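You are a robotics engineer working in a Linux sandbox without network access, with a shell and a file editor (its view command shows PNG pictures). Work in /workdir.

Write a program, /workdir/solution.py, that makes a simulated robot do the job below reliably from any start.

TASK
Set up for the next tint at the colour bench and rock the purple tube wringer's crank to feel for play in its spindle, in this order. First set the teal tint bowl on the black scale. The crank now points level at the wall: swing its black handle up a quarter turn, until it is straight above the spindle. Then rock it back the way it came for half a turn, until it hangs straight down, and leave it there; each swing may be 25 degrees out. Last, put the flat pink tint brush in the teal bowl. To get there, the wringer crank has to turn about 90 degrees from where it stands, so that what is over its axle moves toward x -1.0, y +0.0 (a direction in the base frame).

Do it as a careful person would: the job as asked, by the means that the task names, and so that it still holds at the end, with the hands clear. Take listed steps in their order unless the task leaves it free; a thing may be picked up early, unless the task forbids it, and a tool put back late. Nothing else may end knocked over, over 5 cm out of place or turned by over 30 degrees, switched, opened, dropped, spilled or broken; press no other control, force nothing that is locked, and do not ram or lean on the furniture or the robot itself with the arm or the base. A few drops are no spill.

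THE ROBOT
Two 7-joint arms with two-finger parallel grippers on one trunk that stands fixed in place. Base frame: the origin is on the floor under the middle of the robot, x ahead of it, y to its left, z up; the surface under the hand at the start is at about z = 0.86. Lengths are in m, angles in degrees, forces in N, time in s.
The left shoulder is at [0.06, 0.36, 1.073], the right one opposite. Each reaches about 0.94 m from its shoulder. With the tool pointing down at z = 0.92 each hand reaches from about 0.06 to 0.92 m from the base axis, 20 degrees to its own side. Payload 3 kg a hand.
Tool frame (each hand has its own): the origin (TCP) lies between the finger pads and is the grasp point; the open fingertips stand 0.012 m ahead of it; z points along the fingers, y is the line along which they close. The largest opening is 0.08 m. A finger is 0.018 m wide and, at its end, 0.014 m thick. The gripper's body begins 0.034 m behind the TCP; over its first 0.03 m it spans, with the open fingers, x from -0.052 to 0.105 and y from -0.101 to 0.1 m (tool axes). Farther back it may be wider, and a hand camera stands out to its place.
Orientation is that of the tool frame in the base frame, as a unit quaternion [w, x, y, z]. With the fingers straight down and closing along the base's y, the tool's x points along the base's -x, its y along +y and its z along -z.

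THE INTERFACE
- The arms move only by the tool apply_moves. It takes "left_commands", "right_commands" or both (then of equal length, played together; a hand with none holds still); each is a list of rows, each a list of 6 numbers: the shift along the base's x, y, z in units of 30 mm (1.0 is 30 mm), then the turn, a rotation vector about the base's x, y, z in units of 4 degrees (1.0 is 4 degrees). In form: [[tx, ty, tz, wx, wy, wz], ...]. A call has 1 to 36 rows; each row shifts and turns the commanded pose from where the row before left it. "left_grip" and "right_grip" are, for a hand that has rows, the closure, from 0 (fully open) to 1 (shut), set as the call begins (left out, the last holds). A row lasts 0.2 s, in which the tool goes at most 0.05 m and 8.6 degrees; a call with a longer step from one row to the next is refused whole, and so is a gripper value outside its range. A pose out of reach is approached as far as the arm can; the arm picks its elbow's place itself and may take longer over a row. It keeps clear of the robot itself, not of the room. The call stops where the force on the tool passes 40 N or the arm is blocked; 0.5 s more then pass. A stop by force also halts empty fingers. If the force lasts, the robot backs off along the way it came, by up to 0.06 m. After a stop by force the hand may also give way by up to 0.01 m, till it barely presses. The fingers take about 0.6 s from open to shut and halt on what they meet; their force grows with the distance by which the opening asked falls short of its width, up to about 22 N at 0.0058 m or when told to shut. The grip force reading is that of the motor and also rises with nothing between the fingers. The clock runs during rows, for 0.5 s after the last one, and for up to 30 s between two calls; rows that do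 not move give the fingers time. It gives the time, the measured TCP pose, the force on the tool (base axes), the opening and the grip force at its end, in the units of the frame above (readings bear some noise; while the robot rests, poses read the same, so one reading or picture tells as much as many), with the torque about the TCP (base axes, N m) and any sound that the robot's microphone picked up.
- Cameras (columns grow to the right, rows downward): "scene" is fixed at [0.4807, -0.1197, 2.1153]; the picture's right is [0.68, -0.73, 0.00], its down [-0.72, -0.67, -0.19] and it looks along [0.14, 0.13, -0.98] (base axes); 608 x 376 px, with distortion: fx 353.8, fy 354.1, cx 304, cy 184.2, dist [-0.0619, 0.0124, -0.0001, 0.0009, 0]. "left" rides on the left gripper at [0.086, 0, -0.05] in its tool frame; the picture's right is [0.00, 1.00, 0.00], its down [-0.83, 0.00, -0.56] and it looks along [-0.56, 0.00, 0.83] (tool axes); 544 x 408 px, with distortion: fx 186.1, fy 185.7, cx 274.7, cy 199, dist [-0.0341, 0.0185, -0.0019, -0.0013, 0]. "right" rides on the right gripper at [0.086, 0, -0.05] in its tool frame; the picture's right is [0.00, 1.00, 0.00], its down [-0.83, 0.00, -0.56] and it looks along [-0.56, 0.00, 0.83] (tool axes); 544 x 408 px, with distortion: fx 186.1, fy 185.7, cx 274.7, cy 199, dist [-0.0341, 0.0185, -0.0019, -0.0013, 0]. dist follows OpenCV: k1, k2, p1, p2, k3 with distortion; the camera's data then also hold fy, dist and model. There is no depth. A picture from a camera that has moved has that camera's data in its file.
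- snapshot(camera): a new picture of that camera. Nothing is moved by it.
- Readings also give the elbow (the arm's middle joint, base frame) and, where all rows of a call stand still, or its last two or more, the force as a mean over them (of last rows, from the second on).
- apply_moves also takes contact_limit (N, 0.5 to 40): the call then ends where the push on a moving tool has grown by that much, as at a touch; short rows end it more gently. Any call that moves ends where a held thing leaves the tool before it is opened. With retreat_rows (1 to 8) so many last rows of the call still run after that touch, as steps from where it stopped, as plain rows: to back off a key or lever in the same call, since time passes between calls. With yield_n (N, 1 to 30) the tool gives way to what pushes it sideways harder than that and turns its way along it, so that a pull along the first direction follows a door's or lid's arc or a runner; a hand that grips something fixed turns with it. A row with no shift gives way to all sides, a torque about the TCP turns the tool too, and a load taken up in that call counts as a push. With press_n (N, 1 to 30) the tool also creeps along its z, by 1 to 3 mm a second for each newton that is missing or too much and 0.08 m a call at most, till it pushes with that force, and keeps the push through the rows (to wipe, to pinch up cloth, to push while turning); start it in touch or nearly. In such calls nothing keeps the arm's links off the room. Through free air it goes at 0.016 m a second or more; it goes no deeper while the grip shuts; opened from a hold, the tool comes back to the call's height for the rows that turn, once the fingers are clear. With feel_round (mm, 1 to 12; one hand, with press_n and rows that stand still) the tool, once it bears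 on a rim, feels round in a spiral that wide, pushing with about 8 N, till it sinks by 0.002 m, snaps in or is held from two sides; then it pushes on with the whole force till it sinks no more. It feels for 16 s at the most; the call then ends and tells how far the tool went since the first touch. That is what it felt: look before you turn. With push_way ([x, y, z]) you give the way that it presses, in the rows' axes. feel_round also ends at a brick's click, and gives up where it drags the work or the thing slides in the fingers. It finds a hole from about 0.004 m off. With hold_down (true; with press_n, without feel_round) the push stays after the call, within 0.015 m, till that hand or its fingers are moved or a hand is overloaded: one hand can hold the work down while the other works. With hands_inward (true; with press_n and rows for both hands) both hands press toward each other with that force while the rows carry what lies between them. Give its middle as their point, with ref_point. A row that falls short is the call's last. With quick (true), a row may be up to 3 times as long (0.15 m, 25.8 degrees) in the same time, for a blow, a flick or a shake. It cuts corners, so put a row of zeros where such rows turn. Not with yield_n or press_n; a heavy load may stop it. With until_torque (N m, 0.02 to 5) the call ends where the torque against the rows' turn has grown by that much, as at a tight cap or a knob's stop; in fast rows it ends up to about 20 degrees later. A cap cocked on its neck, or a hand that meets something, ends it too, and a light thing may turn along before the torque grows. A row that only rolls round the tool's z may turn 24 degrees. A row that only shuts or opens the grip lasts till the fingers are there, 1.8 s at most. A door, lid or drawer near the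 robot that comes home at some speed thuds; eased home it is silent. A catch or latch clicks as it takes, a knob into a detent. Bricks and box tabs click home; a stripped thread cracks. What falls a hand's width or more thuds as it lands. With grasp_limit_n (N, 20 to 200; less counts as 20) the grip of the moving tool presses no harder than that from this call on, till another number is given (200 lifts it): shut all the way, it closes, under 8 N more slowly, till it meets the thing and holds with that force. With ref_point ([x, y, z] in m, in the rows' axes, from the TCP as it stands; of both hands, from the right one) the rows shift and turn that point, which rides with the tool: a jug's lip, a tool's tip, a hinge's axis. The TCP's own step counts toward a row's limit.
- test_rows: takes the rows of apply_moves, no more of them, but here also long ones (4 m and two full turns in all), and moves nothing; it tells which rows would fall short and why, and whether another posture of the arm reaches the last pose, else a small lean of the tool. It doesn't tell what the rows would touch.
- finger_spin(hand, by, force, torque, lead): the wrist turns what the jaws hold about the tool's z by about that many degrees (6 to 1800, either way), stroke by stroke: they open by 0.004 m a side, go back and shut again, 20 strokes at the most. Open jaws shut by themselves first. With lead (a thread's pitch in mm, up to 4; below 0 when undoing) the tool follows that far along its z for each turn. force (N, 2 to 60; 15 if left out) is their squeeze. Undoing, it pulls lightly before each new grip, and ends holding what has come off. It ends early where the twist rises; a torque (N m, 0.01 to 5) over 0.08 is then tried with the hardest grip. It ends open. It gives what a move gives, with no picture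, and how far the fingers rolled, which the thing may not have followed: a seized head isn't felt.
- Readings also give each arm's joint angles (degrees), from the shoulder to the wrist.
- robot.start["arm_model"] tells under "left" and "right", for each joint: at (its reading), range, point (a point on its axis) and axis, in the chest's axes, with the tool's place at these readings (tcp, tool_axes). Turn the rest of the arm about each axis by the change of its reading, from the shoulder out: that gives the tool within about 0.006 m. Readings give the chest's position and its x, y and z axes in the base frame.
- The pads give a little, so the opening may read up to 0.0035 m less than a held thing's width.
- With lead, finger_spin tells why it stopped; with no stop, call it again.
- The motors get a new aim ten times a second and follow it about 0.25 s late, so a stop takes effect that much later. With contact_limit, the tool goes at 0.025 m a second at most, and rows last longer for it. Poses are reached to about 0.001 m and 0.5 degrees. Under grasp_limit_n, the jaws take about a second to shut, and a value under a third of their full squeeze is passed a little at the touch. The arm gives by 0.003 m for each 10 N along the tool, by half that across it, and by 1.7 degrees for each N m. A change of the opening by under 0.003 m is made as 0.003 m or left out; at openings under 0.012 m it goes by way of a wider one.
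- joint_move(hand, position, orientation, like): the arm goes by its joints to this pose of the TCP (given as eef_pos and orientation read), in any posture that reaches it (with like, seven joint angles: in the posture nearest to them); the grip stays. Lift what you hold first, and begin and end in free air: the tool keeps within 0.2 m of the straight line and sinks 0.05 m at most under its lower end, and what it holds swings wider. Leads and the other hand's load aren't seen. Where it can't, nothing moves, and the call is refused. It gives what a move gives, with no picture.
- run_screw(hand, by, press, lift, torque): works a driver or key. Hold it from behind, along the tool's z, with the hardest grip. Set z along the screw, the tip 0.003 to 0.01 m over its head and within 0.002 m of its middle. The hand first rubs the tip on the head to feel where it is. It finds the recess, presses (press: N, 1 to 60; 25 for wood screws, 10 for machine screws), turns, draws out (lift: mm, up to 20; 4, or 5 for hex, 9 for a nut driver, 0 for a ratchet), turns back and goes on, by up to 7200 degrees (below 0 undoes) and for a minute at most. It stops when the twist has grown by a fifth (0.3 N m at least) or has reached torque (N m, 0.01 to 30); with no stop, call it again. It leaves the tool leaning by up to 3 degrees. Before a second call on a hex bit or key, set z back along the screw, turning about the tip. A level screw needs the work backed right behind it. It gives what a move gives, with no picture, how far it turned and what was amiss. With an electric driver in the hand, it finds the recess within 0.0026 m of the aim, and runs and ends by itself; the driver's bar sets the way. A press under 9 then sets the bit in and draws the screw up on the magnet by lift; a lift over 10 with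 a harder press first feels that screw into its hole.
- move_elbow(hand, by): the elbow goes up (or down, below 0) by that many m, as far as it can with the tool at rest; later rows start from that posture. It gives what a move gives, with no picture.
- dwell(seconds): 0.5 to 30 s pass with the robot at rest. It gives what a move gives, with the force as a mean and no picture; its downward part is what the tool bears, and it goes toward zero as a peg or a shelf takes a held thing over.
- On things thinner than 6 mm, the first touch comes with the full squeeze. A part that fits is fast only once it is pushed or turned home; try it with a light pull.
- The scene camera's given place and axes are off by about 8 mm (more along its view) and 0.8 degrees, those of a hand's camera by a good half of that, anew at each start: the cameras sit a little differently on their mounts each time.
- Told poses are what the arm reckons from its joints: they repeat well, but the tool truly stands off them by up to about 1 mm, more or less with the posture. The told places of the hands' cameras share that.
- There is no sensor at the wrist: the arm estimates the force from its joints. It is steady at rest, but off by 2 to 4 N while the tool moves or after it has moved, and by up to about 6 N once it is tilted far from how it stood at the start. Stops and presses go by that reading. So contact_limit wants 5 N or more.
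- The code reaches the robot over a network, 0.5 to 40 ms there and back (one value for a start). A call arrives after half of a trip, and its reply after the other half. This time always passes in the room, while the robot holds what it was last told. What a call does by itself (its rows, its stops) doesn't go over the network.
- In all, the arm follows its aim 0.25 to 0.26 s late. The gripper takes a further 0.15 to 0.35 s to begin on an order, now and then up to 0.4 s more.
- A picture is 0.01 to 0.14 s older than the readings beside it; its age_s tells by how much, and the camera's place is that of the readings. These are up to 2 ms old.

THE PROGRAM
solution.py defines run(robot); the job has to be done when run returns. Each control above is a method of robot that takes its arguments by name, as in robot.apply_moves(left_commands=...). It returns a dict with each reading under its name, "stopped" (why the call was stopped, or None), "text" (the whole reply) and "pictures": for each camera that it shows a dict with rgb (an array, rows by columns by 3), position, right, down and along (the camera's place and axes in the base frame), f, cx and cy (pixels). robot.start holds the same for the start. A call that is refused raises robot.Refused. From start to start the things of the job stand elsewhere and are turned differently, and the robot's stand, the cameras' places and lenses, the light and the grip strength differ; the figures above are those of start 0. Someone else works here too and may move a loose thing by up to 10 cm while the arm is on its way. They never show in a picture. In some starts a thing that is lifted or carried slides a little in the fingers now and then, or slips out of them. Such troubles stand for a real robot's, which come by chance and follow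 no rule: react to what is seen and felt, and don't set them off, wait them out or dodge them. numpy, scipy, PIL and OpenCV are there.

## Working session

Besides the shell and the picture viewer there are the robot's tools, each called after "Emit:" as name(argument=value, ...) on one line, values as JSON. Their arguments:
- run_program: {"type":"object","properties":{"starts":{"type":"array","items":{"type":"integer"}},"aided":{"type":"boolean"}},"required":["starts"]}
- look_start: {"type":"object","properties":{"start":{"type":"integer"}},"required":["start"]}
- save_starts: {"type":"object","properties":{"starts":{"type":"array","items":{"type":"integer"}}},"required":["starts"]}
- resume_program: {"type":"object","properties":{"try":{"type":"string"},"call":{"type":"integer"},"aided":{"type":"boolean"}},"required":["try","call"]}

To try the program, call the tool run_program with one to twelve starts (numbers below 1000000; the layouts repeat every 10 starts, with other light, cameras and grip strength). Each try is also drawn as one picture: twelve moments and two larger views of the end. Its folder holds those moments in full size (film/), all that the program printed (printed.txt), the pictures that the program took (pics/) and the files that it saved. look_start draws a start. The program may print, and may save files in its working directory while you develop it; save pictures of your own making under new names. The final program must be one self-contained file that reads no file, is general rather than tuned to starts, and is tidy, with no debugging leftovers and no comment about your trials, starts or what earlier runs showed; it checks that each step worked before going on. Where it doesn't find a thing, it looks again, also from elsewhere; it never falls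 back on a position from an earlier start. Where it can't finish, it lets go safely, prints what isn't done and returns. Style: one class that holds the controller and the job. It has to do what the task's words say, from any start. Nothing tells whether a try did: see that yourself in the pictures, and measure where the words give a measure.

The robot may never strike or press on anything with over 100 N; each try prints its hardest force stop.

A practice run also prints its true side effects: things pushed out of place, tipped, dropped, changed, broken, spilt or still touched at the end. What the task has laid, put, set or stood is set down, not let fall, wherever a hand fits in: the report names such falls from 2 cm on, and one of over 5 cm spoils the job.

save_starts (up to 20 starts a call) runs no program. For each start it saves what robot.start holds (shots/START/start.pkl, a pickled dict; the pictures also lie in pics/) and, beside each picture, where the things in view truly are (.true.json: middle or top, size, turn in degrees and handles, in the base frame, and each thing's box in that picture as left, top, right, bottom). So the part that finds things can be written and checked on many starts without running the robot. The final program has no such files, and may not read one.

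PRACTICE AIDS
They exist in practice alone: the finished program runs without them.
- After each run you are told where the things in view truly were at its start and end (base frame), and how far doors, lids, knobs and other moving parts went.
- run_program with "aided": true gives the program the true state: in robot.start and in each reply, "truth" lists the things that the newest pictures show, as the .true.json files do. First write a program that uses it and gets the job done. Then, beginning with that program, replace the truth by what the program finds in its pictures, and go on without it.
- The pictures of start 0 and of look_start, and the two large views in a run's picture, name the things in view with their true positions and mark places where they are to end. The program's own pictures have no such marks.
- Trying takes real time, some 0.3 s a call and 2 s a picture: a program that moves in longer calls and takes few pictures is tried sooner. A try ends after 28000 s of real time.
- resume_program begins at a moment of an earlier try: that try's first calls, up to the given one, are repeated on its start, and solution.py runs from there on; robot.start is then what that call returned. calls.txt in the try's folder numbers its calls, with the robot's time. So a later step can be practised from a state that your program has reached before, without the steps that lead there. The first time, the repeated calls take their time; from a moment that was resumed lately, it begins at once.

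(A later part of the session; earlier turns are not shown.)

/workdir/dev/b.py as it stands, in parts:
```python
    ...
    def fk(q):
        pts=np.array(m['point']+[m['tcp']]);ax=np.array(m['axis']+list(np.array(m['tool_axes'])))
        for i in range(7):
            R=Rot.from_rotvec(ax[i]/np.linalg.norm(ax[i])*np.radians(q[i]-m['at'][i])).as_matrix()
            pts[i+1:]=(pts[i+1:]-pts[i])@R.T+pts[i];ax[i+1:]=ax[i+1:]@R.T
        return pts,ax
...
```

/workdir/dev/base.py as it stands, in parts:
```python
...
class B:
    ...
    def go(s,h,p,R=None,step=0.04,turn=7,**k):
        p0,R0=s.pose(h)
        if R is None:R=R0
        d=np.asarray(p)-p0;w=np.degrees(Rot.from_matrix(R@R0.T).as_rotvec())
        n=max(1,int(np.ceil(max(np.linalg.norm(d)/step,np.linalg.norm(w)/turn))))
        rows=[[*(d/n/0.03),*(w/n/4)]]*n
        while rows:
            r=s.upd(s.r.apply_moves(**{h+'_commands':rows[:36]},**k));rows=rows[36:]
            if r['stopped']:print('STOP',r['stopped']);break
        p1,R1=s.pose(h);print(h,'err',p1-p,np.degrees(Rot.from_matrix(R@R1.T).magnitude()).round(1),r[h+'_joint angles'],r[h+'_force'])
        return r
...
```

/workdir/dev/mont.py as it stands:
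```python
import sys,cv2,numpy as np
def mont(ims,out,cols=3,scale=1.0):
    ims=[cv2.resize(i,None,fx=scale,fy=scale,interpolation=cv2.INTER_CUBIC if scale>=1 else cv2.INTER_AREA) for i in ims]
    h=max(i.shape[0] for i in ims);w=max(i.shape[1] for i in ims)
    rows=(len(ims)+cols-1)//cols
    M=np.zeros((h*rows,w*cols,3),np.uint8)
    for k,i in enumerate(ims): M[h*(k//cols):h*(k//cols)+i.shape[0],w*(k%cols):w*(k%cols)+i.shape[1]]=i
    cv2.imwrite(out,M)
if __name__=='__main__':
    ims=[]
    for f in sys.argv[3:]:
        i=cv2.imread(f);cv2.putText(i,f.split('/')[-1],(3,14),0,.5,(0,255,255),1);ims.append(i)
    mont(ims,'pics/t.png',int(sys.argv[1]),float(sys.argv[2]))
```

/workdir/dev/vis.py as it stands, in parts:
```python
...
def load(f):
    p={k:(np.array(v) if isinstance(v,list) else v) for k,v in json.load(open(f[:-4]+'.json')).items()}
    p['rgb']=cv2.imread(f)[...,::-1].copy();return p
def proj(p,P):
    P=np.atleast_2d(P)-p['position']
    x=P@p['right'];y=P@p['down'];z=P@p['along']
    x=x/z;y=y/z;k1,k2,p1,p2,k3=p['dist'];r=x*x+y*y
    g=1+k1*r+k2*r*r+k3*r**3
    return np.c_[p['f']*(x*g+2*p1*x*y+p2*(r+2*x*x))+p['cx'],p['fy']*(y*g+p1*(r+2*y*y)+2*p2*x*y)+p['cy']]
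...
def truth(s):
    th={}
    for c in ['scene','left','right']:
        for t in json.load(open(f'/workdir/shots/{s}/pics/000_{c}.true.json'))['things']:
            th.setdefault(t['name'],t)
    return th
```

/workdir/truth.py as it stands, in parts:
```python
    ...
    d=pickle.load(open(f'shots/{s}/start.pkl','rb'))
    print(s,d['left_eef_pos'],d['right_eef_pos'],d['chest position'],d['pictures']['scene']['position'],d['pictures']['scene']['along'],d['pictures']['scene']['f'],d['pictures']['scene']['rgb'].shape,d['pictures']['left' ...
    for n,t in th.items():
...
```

View /workdir/pics/t.png

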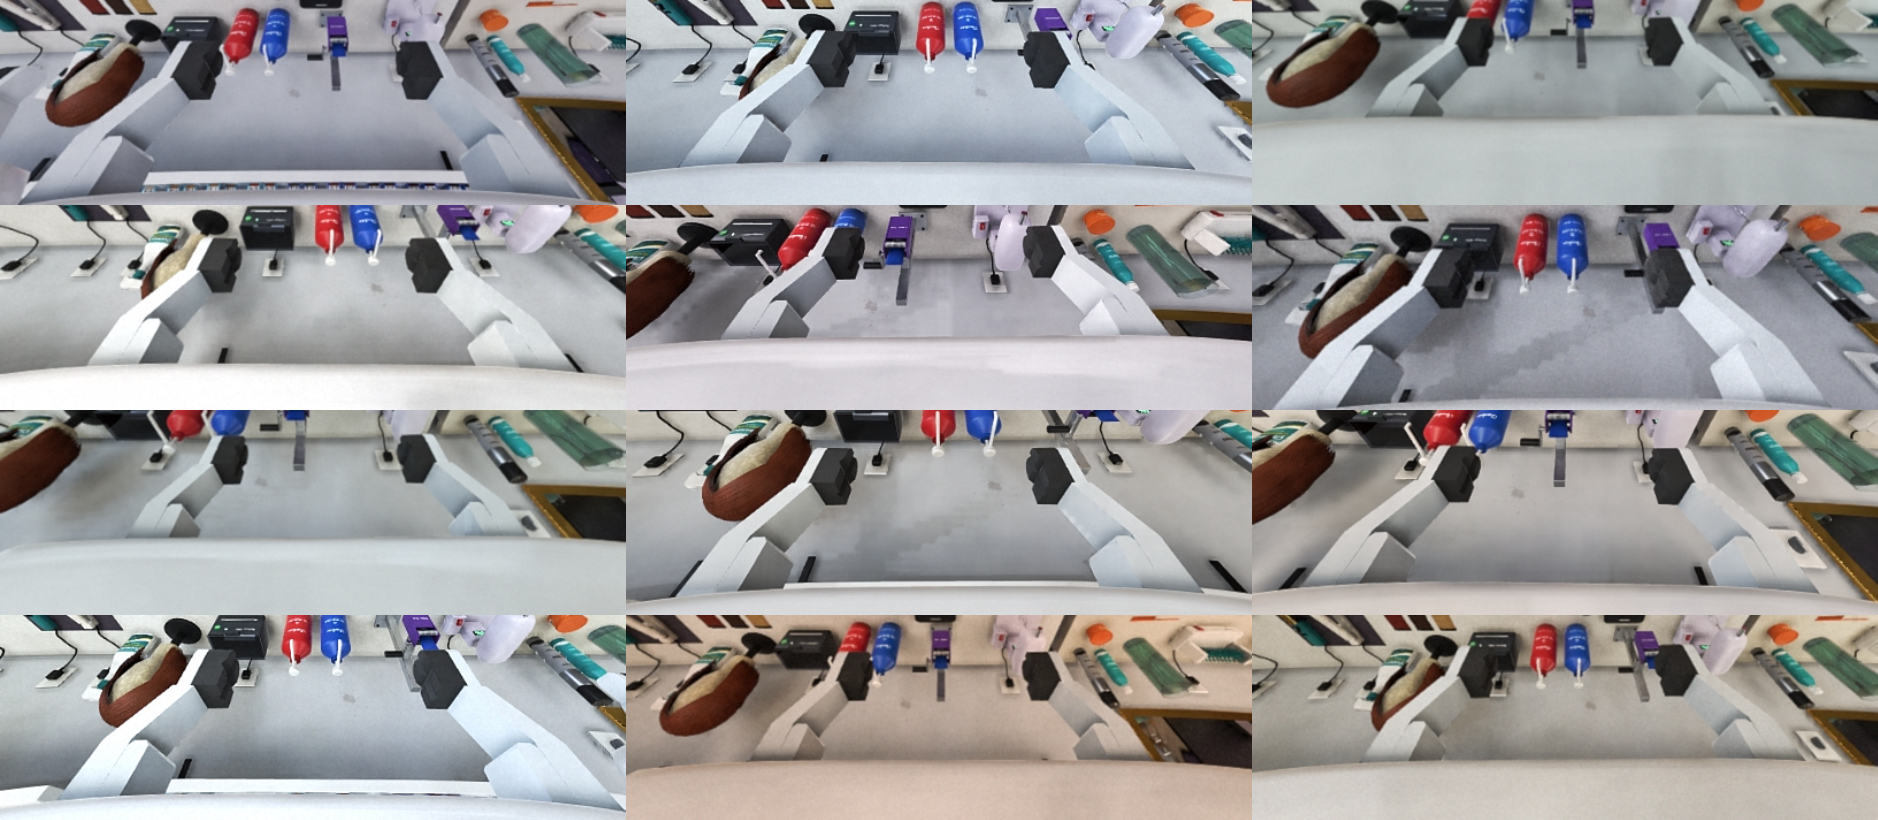

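View /workdir/pics/t2.png

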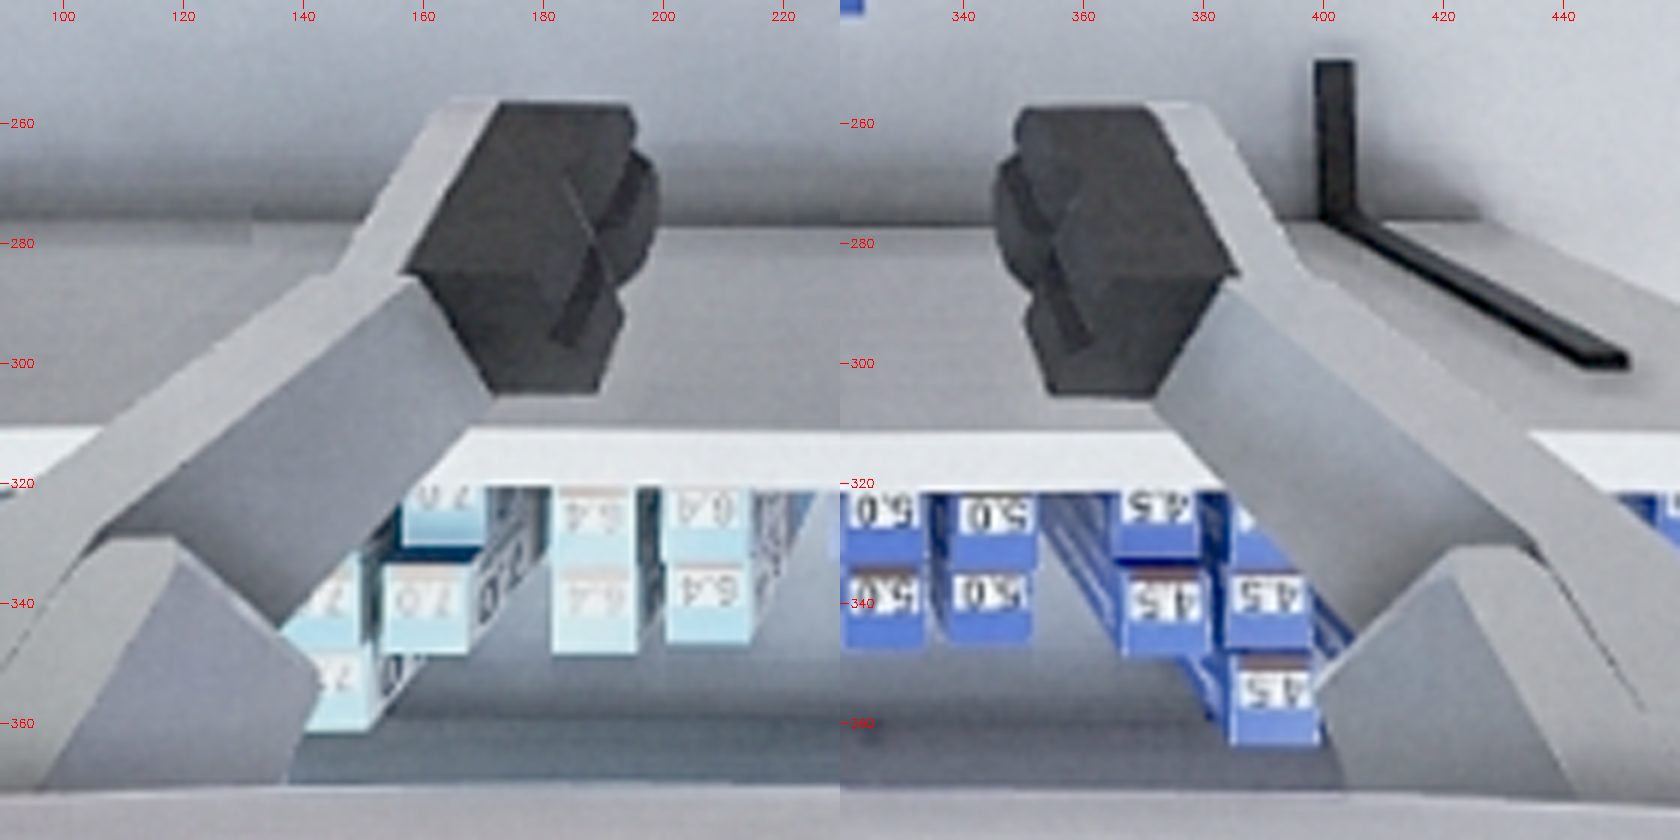

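```bash
cd /workdir; cat > dev/p0_head.py <<'E'
"""Colour bench: teal bowl onto the scale, rock the wringer's crank, pink brush into the bowl.

Conventions
  tool pose   (x, y, z, heading, pitch, side, spin): the fingers point down, are spun about
              their own axis, leaned sideways, leaned forward and turned to the heading.
  thing pose  (x, y, z, heading, pitch, angle): the origin lies on the thing's underside (for the
              wringer: on its spindle); angle is the crank's, from level at the wall upward.
Lengths are in m and angles in degrees. Things are found by fitting their outlines to the pictures.
"""
import itertools

import cv2
import numpy as np
from scipy import ndimage
from scipy.spatial.transform import Rotation

HANDS = ("left", "right")
SIDE = {"left": 1.0, "right": -1.0}
FULL_OPEN = 0.08
FINGER_AHEAD, FINGER_HALF = 0.012, 0.009
BENCH_Z = 0.86
LOW_THINGS, TALL_THINGS = 0.018, 0.06

# The bowl heads from its tab to its middle, the brush from its tail to its bristles, the scale
# from its display to its pan, and the wringer from its head to its post.
RIM_R, RIM_Z, FOOT_R, FLOOR_R, FLOOR_Z = 0.0657, 0.056, 0.041, 0.039, 0.004
TAB_R, TAB_END, TAB_HALF, TAB_Z = 0.085, 0.1, 0.0143, 0.052
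BRUSH_TIP, BRUSH_HALF, BRUSH_Z = 0.105, 0.022, 0.006
SCALE_Z, SCALE_FRONT, SCALE_BACK, SCALE_HALF = 0.018, -0.13, 0.085, 0.0825
SPINDLE_Z, CRANK_R, HANDLE_R, HANDLE_SPAN = 0.248, 0.048, 0.008, (-0.0625, -0.0165)
HEAD_LOW, HEAD_HIGH = (-0.041, 0.003, -0.09), (0.003, 0.061, 0.01)

# Balls (x, y, z, radius) round the gripper's body, its camera and the wrist, in the tool frame.
HAND_BALLS = np.array(
    [(x, y, z, 0.022) for x, z in ((-0.03, -0.055), (0.01, -0.055), (0.0, -0.09))
     for y in np.linspace(-0.08, 0.08, 7)]
    + [(0.09, 0.0, -0.06, 0.02), (0.055, 0.0, -0.08, 0.015)]
    + [(0.043, y, -0.125, 0.028) for y in (-0.043, 0.043)]
    + [(0.0, 0.0, z, 0.048) for z in (-0.12, -0.16, -0.2, -0.25)])


class Trouble(Exception):
    """A step cannot be finished."""


class TintBench:
    def __init__(self, robot):
        self.robot = robot
        self.state = robot.start
        self.arms = {hand: {key: np.array(value, float) for key, value in model.items()}
                     for hand, model in robot.start["arm_model"].items()}
        self.at = {hand: self.start_pose(hand) for hand in HANDS}
        self.mount = {camera: np.zeros(6) for camera in HANDS + ("scene",)}
        self.things = {}
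        self.clutter = None
        self.held = None

E
cat > dev/p1_geom.py <<'E'
    # ------------------------------------------------------------------ geometry

    @staticmethod
    def turn(axis, degrees):
        """Rotation matrices about one unit axis, for any array of angles."""
        angle = np.radians(np.asarray(degrees, float))[..., None, None]
        cross = np.cross(np.eye(3), axis)
        return np.eye(3) + np.sin(angle) * cross + (1 - np.cos(angle)) * (cross @ cross)

    @classmethod
    def thing_axes(cls, pose):
        pose = np.asarray(pose)
        return cls.turn((0, 0, 1), pose[..., 3]) @ cls.turn((0, -1, 0), pose[..., 4])

    @classmethod
    def tool_axes(cls, pose):
        pose = np.asarray(pose)
        leaned = cls.thing_axes(pose) @ cls.turn((1, 0, 0), pose[..., 5])
        return leaned @ cls.turn((0, 0, 1), pose[..., 6]) * (-1, 1, -1)

    @classmethod
    def placed(cls, pose, points):
        """Points of a thing's own frame in the base frame."""
        return np.asarray(points) @ cls.thing_axes(pose).T + np.asarray(pose)[:3]

    @staticmethod
    def wrapped(degrees, middle=0.0):
        return (degrees - middle + 180) % 360 - 180 + middle

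    @staticmethod
    def shifted(pose, by):
        return np.r_[pose[:3] + by, pose[3:]]

    @staticmethod
    def ring(radius, z, count=24):
        angle = np.linspace(0, 2 * np.pi, count, endpoint=False)
        return np.c_[radius * np.cos(angle), radius * np.sin(angle), np.full(count, z)]

    @staticmethod
    def handle_place(angle, along):
        """A point on the axis of the crank's handle, in the wringer's frame."""
        angle = np.radians(angle)
        return np.array([CRANK_R * np.cos(angle), along, CRANK_R * np.sin(angle)])

    # ------------------------------------------------------------------ moving

    def tool(self, hand):
        """The measured place and axes of a hand's tool."""
        w, x, y, z = self.state[hand + "_orientation"]
        return np.array(self.state[hand + "_eef_pos"]), Rotation.from_quat([x, y, z, w]).as_matrix()

    def start_pose(self, hand):
        place, axes = self.tool(hand)
        upright = Rotation.from_matrix(axes * (-1, 1, -1))
        heading, lean, side = upright.as_euler("ZYX", degrees=True)
        return np.r_[place, heading, -lean, side, 0.0]

    def width(self, hand):
        return self.state[hand + "_gripper_width"]

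    def rows(self, hand, poses):
        """The rows that lead from the measured pose through these poses."""
        place, axes = self.tool(hand)
        places = np.vstack([place, poses[:, :3]])
        frames = np.concatenate([axes[None], self.tool_axes(poses)])
        turns = Rotation.from_matrix(frames[1:] @ frames[:-1].transpose(0, 2, 1))
        return np.c_[np.diff(places, axis=0) / 0.03, turns.as_rotvec(degrees=True) / 4].tolist()

    def steps(self, keys, shift, swing):
        """Poses along the key poses, at most that far and that many degrees apart."""
        poses = []
        for a, b in zip(keys[:-1], keys[1:]):
            frames = self.tool_axes(np.linspace(a, b, 25))
            turns = Rotation.from_matrix(frames[1:] @ frames[:-1].transpose(0, 2, 1))
            angle = 24 * np.degrees(turns.magnitude().max())
            count = int(max(np.linalg.norm(b[:3] - a[:3]) / shift, angle / swing)) + 1
            poses.extend(np.linspace(a, b, count + 1)[1:])
        return np.array(poses)

    def move(self, hand, keys, pace=1.0, **options):
        """Moves through the key poses; tells whether the hand came to the last one unstopped."""
        path = self.steps([self.at[hand], *keys], 0.04 * pace, 7.0 * pace ** 0.5)
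        for part in np.array_split(path, len(path) // 35 + 1):
            rows = self.rows(hand, part) + [[0.0] * 6]
            self.state = self.robot.apply_moves(**{hand + "_commands": rows}, **options)
            place, axes = self.tool(hand)
            tried = np.vstack([self.at[hand], part])
            miss = (np.linalg.norm(tried[:, :3] - place, axis=1)
                    + 0.1 * np.linalg.norm(self.tool_axes(tried) - axes, axis=(1, 2)))
            if self.state["stopped"] or miss[-1] > 0.012:
                self.at[hand] = np.r_[place, tried[miss.argmin(), 3:]]
                print(f"The {hand} hand stopped short: {self.state['stopped'] or 'out of reach'}")
                return False
            self.at[hand] = part[-1]
        return True

    def set_width(self, hand, width):
        closure = float(np.clip(1 - width / FULL_OPEN, 0, 1))
        self.state = self.robot.apply_moves(**{hand + "_commands": [[0.0] * 6], hand + "_grip": closure})

    @staticmethod
    def rest_pose(hand):
        """Out of the other arm's way, with the camera on the bench."""
        return np.array([0.38, 0.46 * SIDE[hand], 1.24, -40 * SIDE[hand], 0, 0, 0])

E
cat > dev/p2_plan.py <<'E'
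    # ------------------------------------------------------------------ planning

    def links(self, hand, joints):
        """For rows of joint angles: points on the joints' axes, these axes, and the tool."""
        arm = self.arms[hand]
        frame = np.tile(np.eye(3), (len(joints), 1, 1))
        origin = np.tile(self.state["chest position"], (len(joints), 1))
        points, axes = [], []
        for point, axis, change in zip(arm["point"], arm["axis"], (joints - arm["at"]).T):
            points.append(origin + frame @ point)
            axes.append(frame @ axis)
            frame = frame @ self.turn(axis / np.linalg.norm(axis), change)
            origin = points[-1] - frame @ point
        return np.stack(points, 1), np.stack(axes, 1), origin + frame @ arm["tcp"], frame @ arm["tool_axes"].T

    def follow(self, hand, paths):
        """Predicts the arm along many paths: the strain of each, and balls round the forearm."""
        low, high = self.arms[hand]["range"].T
        joints = np.tile(self.state[hand + "_joint angles"], (len(paths), 1))
        frames = self.tool_axes(paths)
        strain = np.zeros(len(paths))
        balls = []
        for k in range(paths.shape[1]):
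            for _ in range(4):
                points, axes, place, frame = self.links(hand, joints)
                twist = 0.5 * np.cross(frame, frames[:, k], axis=1).sum(2)
                error = np.c_[paths[:, k, :3] - place, 0.3 * twist]
                jacobian = np.concatenate([np.cross(axes, place[:, None] - points), 0.3 * axes], 2)
                gram = jacobian.transpose(0, 2, 1) @ jacobian + 2e-4 * np.eye(6)
                step = np.degrees(jacobian @ np.linalg.solve(gram, error[..., None]))[..., 0]
                joints = np.clip(joints + np.clip(step, -15, 15), low, high)
            room = np.minimum(joints - low, high - joints)
            room[:, 3] = np.minimum(room[:, 3], joints[:, 3] - 30)
            missed = (np.linalg.norm(error, axis=1) > 0.004) | (room.min(1) < 4)
            strain = np.maximum(strain, (np.clip(1 - room / 30, 0, 1) ** 2).sum(1) + 100 * missed)
            elbow, wrist = points[:, 3], points[:, 4]
            balls.append(np.stack([elbow + part * (wrist - elbow) for part in (0, 0.3, 0.55, 0.8, 1)], 1))
        return strain, np.stack(balls, 1)

    def solids(self):
        """What to keep clear of, as upright prisms: pose, lower and upper corner, edge radius."""
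        wringer = self.things["wringer"]
        x, _, z = self.handle_place(wringer[5], 0)
        solids = {
            "head": (wringer, (-0.043, 0.0, -0.096), (0.008, 0.063, 0.04), 0),
            "post": (wringer, (0.1, 0.0, -0.25), (0.16, 0.06, 0.055), 0),
            "bracket": (wringer, (0.0, 0.015, -0.06), (0.11, 0.045, -0.02), 0),
            "handle": (wringer, (x - HANDLE_R, HANDLE_SPAN[0], z - HANDLE_R), (x + HANDLE_R, 0, z + HANDLE_R), 0),
            "spouts": (wringer, (0.0, -1.5, -0.022), (0.4, -0.18, 0.012), 0),
            "bottles": (wringer, (0.08, -1.5, -0.25), (0.4, -0.14, 0.012), 0),
            "mixer": (wringer, (-0.13, 0.2, -0.25), (0.4, 1.0, 0.07), 0),
            "shelf": (wringer, (0.2, -1.5, 0.22), (0.6, 1.5, 1.0), 0),
            "wall": (wringer, (0.3, -1.5, -0.25), (0.6, 1.5, 1.0), 0)}
        if "bowl" in self.things:
            solids["bowl"] = (self.things["bowl"], (0, 0, 0), (0, 0, RIM_Z), RIM_R)
        return solids

    def gaps(self, centres, radii, skip=()):
        """For each path, the least gap between its balls and each obstacle."""
        def gap(across, upward):
            inside = np.minimum(np.maximum(across, upward), 0)
            outside = np.hypot(np.maximum(across, 0), np.maximum(upward, 0))
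            return (inside + outside - radii).reshape(len(centres), -1).min(1)

        centres = centres.astype(np.float32)
        gaps = []
        for name, (pose, low, high, radius) in self.solids().items():
            if name not in skip:
                local = (centres - np.float32(pose[:3])) @ np.float32(self.turn((0, 0, 1), pose[3]))
                beyond = np.maximum(np.float32(low) - local, local - np.float32(high))
                across = np.hypot(np.maximum(beyond[..., 0], 0), np.maximum(beyond[..., 1], 0))
                gaps.append(gap(across - radius, beyond[..., 2]))
        if self.clutter is not None:
            corner, cell, distance = self.clutter
            index = np.moveaxis((centres[..., :2] - corner) / cell, -1, 0)
            across = ndimage.map_coordinates(distance, index, order=1, mode="nearest")
            gaps.append(gap(across, centres[..., 2] - BENCH_Z - TALL_THINGS))
        return np.array(gaps)

    def rate(self, hand, keys, opening, target=None, load=None):
        """Costs of ways through key poses: 100 and more where the arm would not pass.

        The fingers may touch the target. load is (first key, last key, balls in the tool frame).
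        """
        def spread(balls, part):
            centres = balls[..., None, :, :3] @ frames[:, part].swapaxes(-1, -2)
            return centres + paths[:, part, None, :3]

        def crowding(gaps, wanted):
            return (np.clip(1 - gaps / wanted, 0, 3) ** 2).sum(0) + 100 * (gaps.min(0) < 0)

        keys = np.concatenate([np.tile(self.at[hand], (len(keys), 1, 1)), keys], 1)
        change = np.abs(np.diff(keys, axis=1))
        length = np.linalg.norm(change[..., :3], axis=2) + 0.002 * change[..., 3:].max(2)
        counts = (length.max(0) / 0.05).astype(int) + 1
        paths = np.concatenate([np.linspace(keys[:, k], keys[:, k + 1], count + 1, axis=1)[:, 1:]
                                for k, count in enumerate(counts)], 1)
        frames = self.tool_axes(paths)
        fingers = np.array([(0, sign * (opening / 2 + out), z, 0.009) for sign in (-1, 1)
                            for out, z in ((0.007, 0.003), (0.008, -0.01), (0.016, -0.025))])
        whole = slice(None)
        body = spread(HAND_BALLS, whole)
        over_bench = (body[..., 2] - HAND_BALLS[:, 3]).min((1, 2)) - BENCH_Z - LOW_THINGS
        cost = crowding(self.gaps(body, HAND_BALLS[:, 3], [target] * (target != "bowl" or bool(load))), 0.035)
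        cost += crowding(over_bench[None], 0.012)
        cost += crowding(self.gaps(spread(fingers, whole), fingers[:, 3], [target]), 0.02)
        if load:
            first, last, balls = load
            ends = np.cumsum(counts)
            carried = spread(balls, slice(ends[first] - 1, ends[last]))
            cost += crowding(self.gaps(carried, balls[:, None, :, 3], ["bowl"]) + 0.006, 0.02)
        cost += 0.2 * length.sum(1)
        tried = np.argsort(cost)[:400]
        strain, forearm = self.follow(hand, paths[tried])
        total = np.full(len(cost), 1000.0)
        total[tried] = cost[tried] + strain + crowding(self.gaps(forearm, 0.085), 0.03)
        return total

    def in_reach(self, hand, keys):
        path = self.steps([self.at[hand], *keys], 0.5, 60.0)
        if len(path) > 36:
            path = path[np.linspace(0, len(path) - 1, 36).round().astype(int)]
        try:
            return "fall short" not in self.robot.test_rows(**{hand + "_commands": self.rows(hand, path)})["text"]
        except self.robot.Refused:
            return False

    def wrist_heading(self, hand, place, heading, spin):
        """The equal heading that lies within the travel of the wrist's last joint."""
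        shoulder = self.arms[hand]["point"][0]
        bearing = np.degrees(np.arctan2(place[1] - shoulder[1], place[0] - shoulder[0]))
        return self.wrapped(heading, bearing - 45 * SIDE[hand] - spin)

E
```

```text
(no output)
```

```bash
cd /workdir; cat > dev/p3_ways.py <<'E'
    def gripping(self, pose, hold):
        """The tool pose for a thing's pose; a hold is (along, up, lean, spin) in the thing's frame."""
        along, up, lean, spin = hold
        heading, pitch = np.radians(pose[3:5])
        ahead = along * np.cos(pitch) - up * np.sin(pitch)
        rise = along * np.sin(pitch) + up * np.cos(pitch)
        return np.array([pose[0] + ahead * np.cos(heading), pose[1] + ahead * np.sin(heading), pose[2] + rise,
                         pose[3], pose[4] + lean, 0, spin])

    def holds(self, name, hand):
        """The ways to take a thing, each with a small cost."""
        for lean, spin in itertools.product((0, 12, 24), (0, -180 * SIDE[hand])):
            if name == "bowl":
                yield (-TAB_R, TAB_Z - 0.001, lean, spin), 0.3 * (spin != 0)
            else:
                up = 0.0012 + FINGER_AHEAD * np.cos(np.radians(lean)) + FINGER_HALF * np.sin(np.radians(lean))
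                for along in (-0.035, -0.055):
                    yield (along, up, lean, spin), 0.3 * (spin != 0) - 10 * (along + 0.035)

    def load_balls(self, name, hold):
        """Balls round a held thing, in the tool frame."""
        if name == "bowl":
            balls = np.vstack([np.c_[self.ring(radius - 0.012, z, 10), np.full(10, 0.012)]
                               for radius, z in ((FOOT_R + 0.008, 0.012), (RIM_R, RIM_Z - 0.01))])
        else:
            balls = np.array([(x, 0, 0.003, 0.008) for x in (-0.1, -0.05, 0.0, 0.04)]
                             + [(x, y, 0.003, 0.008) for x in (0.065, 0.1) for y in (-0.015, 0.015)])
        tool = self.gripping(np.zeros(6), hold)
        return np.c_[(balls[:, :3] - tool[:3]) @ self.tool_axes(tool), balls[:, 3]]

    def endings(self, name, stage):
        """The last poses of a thing on its way to where it is put down, each with a small cost."""
        if stage:
            for spot, heading in itertools.product(self.free_spots(name), (-40, 0, 40)):
                end = np.r_[spot, BENCH_Z, heading, 0, 0]
                yield [self.shifted(end, (0, 0, up)) for up in (0.032, 0.032, 0)], abs(heading) / 50
        elif name == "bowl":
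            scale = self.things["scale"]
            for turn in range(-60, 61, 15):
                end = np.r_[scale[:3] + (0, 0, SCALE_Z), scale[3] + turn, 0, 0]
                back = self.turn((0, 0, 1), scale[3]) @ (-0.16, 0, 0.014)
                yield [self.shifted(end, back), self.shifted(end, (0, 0, 0.014)), end], (turn / 100) ** 2
        else:
            bowl = self.things["bowl"]
            tip = np.sqrt(FLOOR_R ** 2 - BRUSH_HALF ** 2) - 0.001
            slope = np.degrees(np.arctan2(RIM_Z - FLOOR_Z, RIM_R + tip))
            for turn in range(-90, 91, 15):
                level = np.r_[bowl[:3], self.things["scale"][3] + turn, 0, 0]
                at_tip = np.r_[self.placed(level, (tip, 0, FLOOR_Z + 0.001)), level[3], -slope, 0]
                yield ([np.r_[self.placed(at_tip, (-BRUSH_TIP - back, 0, up)), at_tip[3:]]
                        for back, up in ((0.12, 0.016), (0.012, 0.01), (0, 0))], (turn / 100) ** 2)

    def carries(self, name, hand, start, hold, stage):
        """The tool's key poses from a lifted thing's pose until the hand has left it again."""
        for (entry, *rest), cost in self.endings(name, stage):
            ending = np.array([entry, *rest])
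            ending[:, 3] = self.wrist_heading(hand, entry, entry[3], hold[3])
            for detour, raised in ((0, 0), (0.07, 0), (0.14, 0), (0, 0.045)):
                vias = np.array([start + part * (ending[0] - start) for part in (0, 0.3, 0.75, 1)])
                vias[1:3, 0] -= detour
                vias[:, 2] = np.maximum(vias[:, 2], BENCH_Z + 0.032 + raised)
                if name == "brush" and not stage:
                    vias[2, 2] = max(vias[2, 2], ending[0, 2])
                keys = [self.gripping(pose, hold) for pose in (*vias, *ending)]
                away = self.turn((0, 0, 1), keys[-1][3]) @ (-1.0, 0, 0)
                keys.append(self.shifted(keys[-1], 0.025 * away + (0, 0, 0.03)))
                keys.append(self.shifted(keys[-1], 0.05 * away + (-0.07, 0, 0.05)))
                yield keys, cost + 20 * raised

    def best(self, options):
        """The cheapest of (cost, hand, keys, ...) that the arm itself reckons to be in reach."""
        for option in sorted(options, key=lambda option: option[0])[:8]:
            if option[0] < 100 and self.in_reach(option[1], option[2]):
                return option
        return None

    def plan_pick(self, name, hands, stage=False):
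        """Plans the whole way from taking a thing to leaving it: (cost, hand, keys, hold)."""
        options = []
        for hand in hands:
            ways = []
            for hold, hold_cost in self.holds(name, hand):
                pose = self.things[name].copy()
                pose[3] = self.wrist_heading(hand, pose, pose[3], hold[3])
                grasp = self.gripping(pose, hold)
                approach = [self.shifted(grasp, (0, 0, up)) for up in (0.12, 0.04, 0)]
                balls = self.load_balls(name, hold)
                lifted = self.shifted(pose, (0, 0, 0.032))
                for keys, cost in self.carries(name, hand, lifted, hold, stage):
                    ways.append((approach + keys, balls, hold, hold_cost + cost))
            if ways:
                keys, balls, holds, costs = zip(*ways)
                costs = costs + self.rate(hand, np.array(keys), OPENING[name], name, (3, 9, np.array(balls)))
                options += [(cost, hand, *way) for cost, *way in zip(costs, keys, holds)]
        return self.best(options)

    def plan_carry(self, name, hand, hold, stage):
        """Plans the way of a held thing: (cost, hand, keys)."""
        tool = self.at[hand]
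        start = np.r_[tool[:4], tool[4] - hold[2], 0]
        start[:3] = self.placed(start, (-hold[0], 0, -hold[1]))
        start[4] = 0
        ways = list(self.carries(name, hand, start, hold, stage))
        if not ways:
            return None
        keys, costs = zip(*ways)
        balls = np.tile(self.load_balls(name, hold), (len(keys), 1, 1))
        costs = costs + self.rate(hand, np.array(keys), OPENING[name], name, (0, 6, balls))
        return self.best([(cost, hand, way) for cost, way in zip(costs, keys)])

    def crank_pose(self, angle, grip):
        """The tool pose on the crank's handle; the tool follows a share of the crank's turn."""
        pitch, share, side, spin = grip
        wringer = self.things["wringer"]
        return np.r_[self.placed(wringer, self.handle_place(angle, -0.04)), wringer[3], pitch + share * angle, side, spin]

    def backed(self, pose, by):
        return self.shifted(pose, -by * self.tool_axes(pose)[:, 2])

    def plan_crank(self, goals, hands):
        """Plans how to hold the crank through its swings: (cost, hand, keys, grip)."""
        angles = [self.things["wringer"][5], *goals]
        angles = np.concatenate([np.linspace(a, b, 5) for a, b in zip(angles[:-1], angles[1:])])
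        grips = list(itertools.product(range(15, 106, 15), (0, 0.15, 0.3, 0.45), (15, 25, 35, 45), (90, -90)))
        keys = []
        for grip in grips:
            arc = [self.crank_pose(angle, grip) for angle in angles]
            keys.append([self.backed(arc[0], 0.15), self.backed(arc[0], 0.05), *arc,
                         self.backed(arc[-1], 0.05), self.backed(arc[-1], 0.15)])
        options = []
        for hand in hands:
            costs = self.rate(hand, np.array(keys), OPENING["handle"], "handle")
            options += [(cost + 2 * (0.45 - grip[1]), hand, way, grip) for cost, way, grip in zip(costs, keys, grips)]
        return self.best(options)

E
python3 - <<'E'
s=open('/workdir/dev/p0_head.py').read()
s=s.replace('FINGER_AHEAD, FINGER_HALF','OPENING = {"bowl": 0.052, "brush": 0.036, "handle": 0.046}\nFINGER_AHEAD, FINGER_HALF',1)
open('/workdir/dev/p0_head.py','w').write(s)
E
cat > dev/offplan.py <<'E'
import sys,time,pickle,numpy as np
sys.path.insert(0,'dev')
from vis import truth
src=''.join(open(f'dev/{n}.py').read() for n in ('p0_head','p1_geom','p2_plan','p3_ways'))
exec(src)
exec(open('dev/truthconv.py').read())
class R: 
    Refused=KeyError
    def test_rows(s,**k): return {'text':'ok'}
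np.set_printoptions(precision=3,suppress=True,linewidth=160)
def make(s):
    r=R();r.start=pickle.load(open(f'shots/{s}/start.pkl','rb'))
    b=TintBench(r)
    for n,t in truth(s).items():
        c=conv(t)
        if c: b.things[c[0]]=c[1]
    return b
if __name__=='__main__':
  for s in range(10):
    b=make(s)
    for h in HANDS:
        t=time.time();p=b.plan_pick('bowl',[h]);print(s,'bowl',h,p and (round(p[0],2),p[3],p[2][2][3].round(),p[2][9][3]),round(time.time()-t,1))
    b.things['bowl']=np.r_[b.things['scale'][:3]+[0,0,.018],0,0,0]
    for h in HANDS:
        t=time.time();p=b.plan_crank([90,-90],[h]);print(s,'crank',h,p and (round(p[0],2),p[3]),round(time.time()-t,1))
    for h in HANDS:
        t=time.time();p=b.plan_pick('brush',[h]);print(s,'brush',h,p and (round(p[0],2),np.array(p[3]),p[2][2][3].round(),p[2][9][3]),round(time.time()-t,1))
E
cat > dev/truthconv.py <<'E'
def conv(t):
    n=t['name']
    if n=='tint bowl':
        c=np.array(t['centre']);a=np.radians(t['yaw'])
        return 'bowl',np.r_[c[0]-.018*np.cos(a),c[1]-.018*np.sin(a),t['foot_top_z'][0],(t['yaw']+360)%360-180,0,0]
    if n=='tint brush': return 'brush',np.r_[t['centre'][:2],t['foot_top_z'][0],t['yaw'],0,0]
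    if n=='kitchen scale pan': return 'scale',np.r_[t['top'][:2],t['top'][2]-.018,t['yaw']+90,0,0]
    if n=='wringer crank': return 'wringer',np.r_[t['pivot'],0,0,t['now']-90]
E
python3 dev/offplan.py
```

```text
0 bowl left None 0.5
0 bowl right (np.float64(0.39), (-0.085, 0.051, 24, 0), np.float64(143.0), np.float64(0.0)) 0.4
0 crank left (np.float64(1.48), (90, 0.45, 45, -90)) 0.5
0 crank right (np.float64(1.74), (60, 0.3, 15, 90)) 0.5
0 brush left (np.float64(1.81), array([-0.055,  0.015, 12.   ,  0.   ]), np.float64(-8.0), np.float64(45.0)) 1.0
0 brush right None 1.0
1 bowl left (np.float64(0.34), (-0.085, 0.051, 12, 0), np.float64(-58.0), np.float64(14.999999999999986)) 0.4
1 bowl right (np.float64(0.51), (-0.085, 0.051, 0, 0), np.float64(-58.0), np.float64(30.0)) 0.3
1 crank left (np.float64(1.46), (90, 0.45, 45, -90)) 0.5
1 crank right (np.float64(1.53), (60, 0.45, 15, 90)) 0.5
1 brush left (np.float64(1.06), array([-0.055,  0.015, 12.   ,  0.   ]), np.float64(0.0), np.float64(29.999999999999986)) 1.0
1 brush right (np.float64(1.09), array([ -0.055,   0.016,  24.   , 180.   ]), np.float64(0.0), np.float64(30.000000000000014)) 1.0
2 bowl left (np.float64(0.4), (-0.085, 0.051, 24, 0), np.float64(-94.0), np.float64(1.4210854715202004e-14)) 0.4
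2 bowl right None 0.3
2 crank left None 0.5
2 crank right (np.float64(1.75), (90, 0.45, 45, -90)) 0.5
2 brush left None 1.0
2 brush right None 0.9
3 bowl left (np.float64(1.08), (-0.085, 0.051, 24, 0), np.float64(5.0), np.float64(15.000000000000014)) 0.4
3 bowl right (np.float64(1.42), (-0.085, 0.051, 0, 0), np.float64(5.0), np.float64(0.0)) 0.3
3 crank left (np.float64(1.45), (90, 0.45, 45, -90)) 0.5
3 crank right (np.float64(1.72), (60, 0.3, 15, 90)) 0.4
3 brush left None 1.0
3 brush right (np.float64(2.43), array([ -0.055,   0.016,  24.   , 180.   ]), np.float64(-3.0), np.float64(0.0)) 1.0
4 bowl left (np.float64(0.28), (-0.085, 0.051, 24, 0), np.float64(-41.0), np.float64(2.842170943040401e-14)) 0.3
4 bowl right (np.float64(0.54), (-0.085, 0.051, 0, 0), np.float64(-41.0), np.float64(30.0)) 0.3
4 crank left (np.float64(1.47), (90, 0.45, 45, -90)) 0.5
4 crank right (np.float64(1.82), (60, 0.3, 15, 90)) 0.5
4 brush left (np.float64(1.08), array([-0.055,  0.015, 12.   ,  0.   ]), np.float64(-6.0), np.float64(30.000000000000014)) 1.0
4 brush right (np.float64(0.86), array([-0.055,  0.015, 12.   ,  0.   ]), np.float64(-6.0), np.float64(30.0)) 0.9
5 bowl left None 0.4
5 bowl right (np.float64(0.49), (-0.085, 0.051, 24, 0), np.float64(64.0), np.float64(15.0)) 0.5
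5 crank left (np.float64(2.06), (90, 0.3, 45, -90)) 0.5
5 crank right (np.float64(1.95), (45, 0.15, 25, 90)) 0.5
5 brush left None 1.0
5 brush right None 0.9
6 bowl left (np.float64(1.08), (-0.085, 0.051, 24, 0), np.float64(26.0), np.float64(14.999999999999993)) 0.4
6 bowl right (np.float64(0.84), (-0.085, 0.051, 24, 0), np.float64(26.0), np.float64(15.0)) 0.3
6 crank left (np.float64(1.44), (90, 0.45, 45, -90)) 0.5
6 crank right (np.float64(1.61), (60, 0.45, 15, 90)) 0.5
6 brush left (np.float64(3.24), array([  -0.055,    0.016,   24.   , -180.   ]), np.float64(0.0), np.float64(0.0)) 0.9
6 brush right None 1.0
7 bowl left (np.float64(2.04), (-0.085, 0.051, 12, -180.0), np.float64(173.0), np.float64(15.0)) 0.4
7 bowl right (np.float64(1.57), (-0.085, 0.051, 24, 180.0), np.float64(-187.0), np.float64(15.000000000000014)) 0.4
7 crank left None 0.4
7 crank right (np.float64(1.78), (90, 0.45, 45, -90)) 0.5
7 brush left None 1.0
7 brush right None 1.0
8 bowl left (np.float64(0.65), (-0.085, 0.051, 12, 0), np.float64(-243.0), np.float64(15.0)) 0.4
8 bowl right (np.float64(0.34), (-0.085, 0.051, 24, 0), np.float64(117.0), np.float64(0.0)) 0.4
8 crank left (np.float64(1.44), (90, 0.45, 45, -90)) 0.5
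8 crank right (np.float64(1.68), (60, 0.45, 15, 90)) 0.5
8 brush left (np.float64(1.47), array([-0.055,  0.015, 12.   ,  0.   ]), np.float64(-173.0), np.float64(45.0)) 0.9
8 brush right (np.float64(1.38), array([-0.055,  0.015, 12.   ,  0.   ]), np.float64(187.0), np.float64(45.0)) 1.0
9 bowl left (np.float64(0.67), (-0.085, 0.051, 12, 0), np.float64(-206.0), np.float64(15.000000000000014)) 0.4
9 bowl right (np.float64(0.5), (-0.085, 0.051, 12, 0), np.float64(154.0), np.float64(30.0)) 0.4
9 crank left (np.float64(1.44), (90, 0.45, 45, -90)) 0.5
9 crank right (np.float64(1.69), (60, 0.45, 15, 90)) 0.5
9 brush left None 0.9
9 brush right None 0.9
```

```bash
cd /workdir; cat > dev/a.py <<'E'
from offplan import *
for s in (2,3,5,7,9):
    b=make(s);b.things['bowl']=np.r_[b.things['scale'][:3]+[0,0,.018],0,0,0]
    print(s,'offset',b.things['wringer'][1]+.032-b.things['bowl'][1],list(b.solids()))
    res=[]
    for lean in (0,12,24,32):
      for spin in (0,180):
        for along in (-.035,-.055,-.075):
          hold=(along,.015,lean,spin)
          for e,c in b.endings('brush',False):
            k=b.gripping(e[-1],hold);C=HAND_BALLS[:,:3]@b.tool_axes(k).T+k[:3]
            g=b.gaps(C[None],HAND_BALLS[:,3])[:,0]
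            res.append((g.min().round(3),lean,spin,along,k[3].round(),list(b.solids())[g.argmin()]))
    res.sort(reverse=True)
    for l in (0,12,24,32):
      for sp in (0,180):
        print('  ',[tuple(map(str,r)) for r in res if r[1]==l and r[2]==sp and r[3]==-.055][:1],[tuple(map(str,r)) for r in res if r[1]==l and r[2]==sp and r[3]==-.075][:1])
E
python3 dev/a.py
```

```text
2 offset -0.043 ['head', 'post', 'bracket', 'handle', 'spouts', 'bottles', 'mixer', 'shelf', 'wall', 'bowl']
   [('-0.028', '0', '0', '-0.055', '-75.0', 'head')] [('-0.02', '0', '0', '-0.075', '-75.0', 'mixer')]
   [('-0.028', '0', '180', '-0.055', '-75.0', 'head')] [('-0.018', '0', '180', '-0.075', '-90.0', 'mixer')]
   [('-0.011', '12', '0', '-0.055', '-15.0', 'head')] [('0.003', '12', '0', '-0.075', '0.0', 'head')]
   [('-0.013', '12', '180', '-0.055', '-15.0', 'head')] [('-0.008', '12', '180', '-0.075', '0.0', 'head')]
   [('0.022', '24', '0', '-0.055', '0.0', 'head')] [('0.026', '24', '0', '-0.075', '15.0', 'head')]
   [('-0.008', '24', '180', '-0.055', '0.0', 'head')] [('-0.007', '24', '180', '-0.075', '0.0', 'head')]
   [('0.023', '32', '0', '-0.055', '0.0', 'mixer')] [('0.033', '32', '0', '-0.075', '15.0', 'head')]
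   [('-0.008', '32', '180', '-0.055', '0.0', 'head')] [('-0.003', '32', '180', '-0.075', '0.0', 'head')]
3 offset -0.055999999999999994 ['head', 'post', 'bracket', 'handle', 'spouts', 'bottles', 'mixer', 'shelf', 'wall', 'bowl']
   [('-0.02', '0', '0', '-0.055', '-75.0', 'mixer')] [('-0.015', '0', '0', '-0.075', '-15.0', 'head')]
   [('-0.015', '0', '180', '-0.055', '-90.0', 'head')] [('-0.019', '0', '180', '-0.075', '-15.0', 'mixer')]
   [('-0.009', '12', '0', '-0.055', '0.0', 'head')] [('0.007', '12', '0', '-0.075', '0.0', 'head')]
   [('-0.017', '12', '180', '-0.055', '-15.0', 'mixer')] [('-0.006', '12', '180', '-0.075', '0.0', 'head')]
   [('0.01', '24', '0', '-0.055', '0.0', 'mixer')] [('0.02', '24', '0', '-0.075', '15.0', 'head')]
   [('0.001', '24', '180', '-0.055', '0.0', 'head')] [('0.005', '24', '180', '-0.075', '0.0', 'head')]
   [('0.01', '32', '0', '-0.055', '15.0', 'head')] [('0.028', '32', '0', '-0.075', '15.0', 'head')]
   [('0.005', '32', '180', '-0.055', '0.0', 'head')] [('0.008', '32', '180', '-0.075', '0.0', 'head')]
5 offset 0.024000000000000007 ['head', 'post', 'bracket', 'handle', 'spouts', 'bottles', 'mixer', 'shelf', 'wall', 'bowl']
   [('-0.048', '0', '0', '-0.055', '90.0', 'head')] [('-0.028', '0', '0', '-0.075', '90.0', 'head')]
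   [('-0.048', '0', '180', '-0.055', '90.0', 'head')] [('-0.028', '0', '180', '-0.075', '90.0', 'head')]
   [('-0.006', '12', '0', '-0.055', '90.0', 'head')] [('0.012', '12', '0', '-0.075', '75.0', 'head')]
   [('-0.012', '12', '180', '-0.055', '90.0', 'head')] [('-0.011', '12', '180', '-0.075', '90.0', 'head')]
   [('0.027', '24', '0', '-0.055', '60.0', 'head')] [('0.04', '24', '0', '-0.075', '45.0', 'head')]
   [('-0.019', '24', '180', '-0.055', '90.0', 'head')] [('-0.003', '24', '180', '-0.075', '75.0', 'head')]
   [('0.037', '32', '0', '-0.055', '60.0', 'spouts')] [('0.05', '32', '0', '-0.075', '0.0', 'head')]
   [('-0.011', '32', '180', '-0.055', '90.0', 'head')] [('0.005', '32', '180', '-0.075', '75.0', 'head')]
7 offset -0.083 ['head', 'post', 'bracket', 'handle', 'spouts', 'bottles', 'mixer', 'shelf', 'wall', 'bowl']
   [('-0.014', '0', '0', '-0.055', '15.0', 'head')] [('-0.002', '0', '0', '-0.075', '15.0', 'head')]
   [('-0.019', '0', '180', '-0.055', '15.0', 'head')] [('-0.019', '0', '180', '-0.075', '0.0', 'head')]
   [('-0.008', '12', '0', '-0.055', '15.0', 'head')] [('0.005', '12', '0', '-0.075', '15.0', 'mixer')]
   [('-0.018', '12', '180', '-0.055', '0.0', 'head')] [('-0.017', '12', '180', '-0.075', '0.0', 'mixer')]
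   [('0.002', '24', '0', '-0.055', '15.0', 'head')] [('0.008', '24', '0', '-0.075', '15.0', 'mixer')]
   [('-0.012', '24', '180', '-0.055', '15.0', 'head')] [('0.005', '24', '180', '-0.075', '15.0', 'head')]
   [('0.005', '32', '0', '-0.055', '15.0', 'mixer')] [('0.01', '32', '0', '-0.075', '15.0', 'mixer')]
   [('0.005', '32', '180', '-0.055', '15.0', 'head')] [('0.021', '32', '180', '-0.075', '15.0', 'mixer')]
9 offset 0.035 ['head', 'post', 'bracket', 'handle', 'spouts', 'bottles', 'mixer', 'shelf', 'wall', 'bowl']
   [('-0.037', '0', '0', '-0.055', '90.0', 'head')] [('-0.018', '0', '0', '-0.075', '90.0', 'head')]
   [('-0.037', '0', '180', '-0.055', '90.0', 'head')] [('-0.018', '0', '180', '-0.075', '90.0', 'head')]
   [('0.004', '12', '0', '-0.055', '90.0', 'head')] [('0.017', '12', '0', '-0.075', '75.0', 'spouts')]
   [('-0.012', '12', '180', '-0.055', '90.0', 'head')] [('-0.0', '12', '180', '-0.075', '75.0', 'head')]
   [('0.036', '24', '0', '-0.055', '60.0', 'spouts')] [('0.044', '24', '0', '-0.075', '30.0', 'head')]
   [('-0.009', '24', '180', '-0.055', '90.0', 'handle')] [('0.008', '24', '180', '-0.075', '75.0', 'head')]
   [('0.042', '32', '0', '-0.055', '45.0', 'head')] [('0.056', '32', '0', '-0.075', '30.0', 'head')]
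   [('-0.001', '32', '180', '-0.055', '75.0', 'head')] [('0.015', '32', '180', '-0.075', '75.0', 'spouts')]
```

```bash
cd /workdir; cat > dev/a.py <<'E'
from vis import *
import pickle
# top-down views, relative to the spindle
ims=[]
for s in range(10,20):
    d=pickle.load(open(f'shots/{s}/start.pkl','rb'));pv=np.array(truth(s)['wringer crank']['pivot'])
    p=d['pictures']['scene']
    X,Y=np.meshgrid(np.arange(.25,-.5,-.002),np.arange(.55,-.45,-.002),indexing='ij')
    uv=proj(p,np.c_[X.ravel()+pv[0],Y.ravel()+pv[1],np.full(X.size,.87)]).reshape(*X.shape,2).astype(np.float32)
    im=cv2.remap(p['rgb'],uv,None,cv2.INTER_LINEAR)[...,::-1].copy()
    for x in np.arange(-.4,.25,.1):
        for y in np.arange(-.4,.55,.1): cv2.circle(im,(int((.55-y)/.002),int((.25-x)/.002)),1 if abs(x)+abs(y)>1e-6 else 4,(0,0,255),-1)
    ims.append(im)
mont(ims,'pics/t.png',4,.95)
E
python3 dev/a.py
```

```text
(no output)
```

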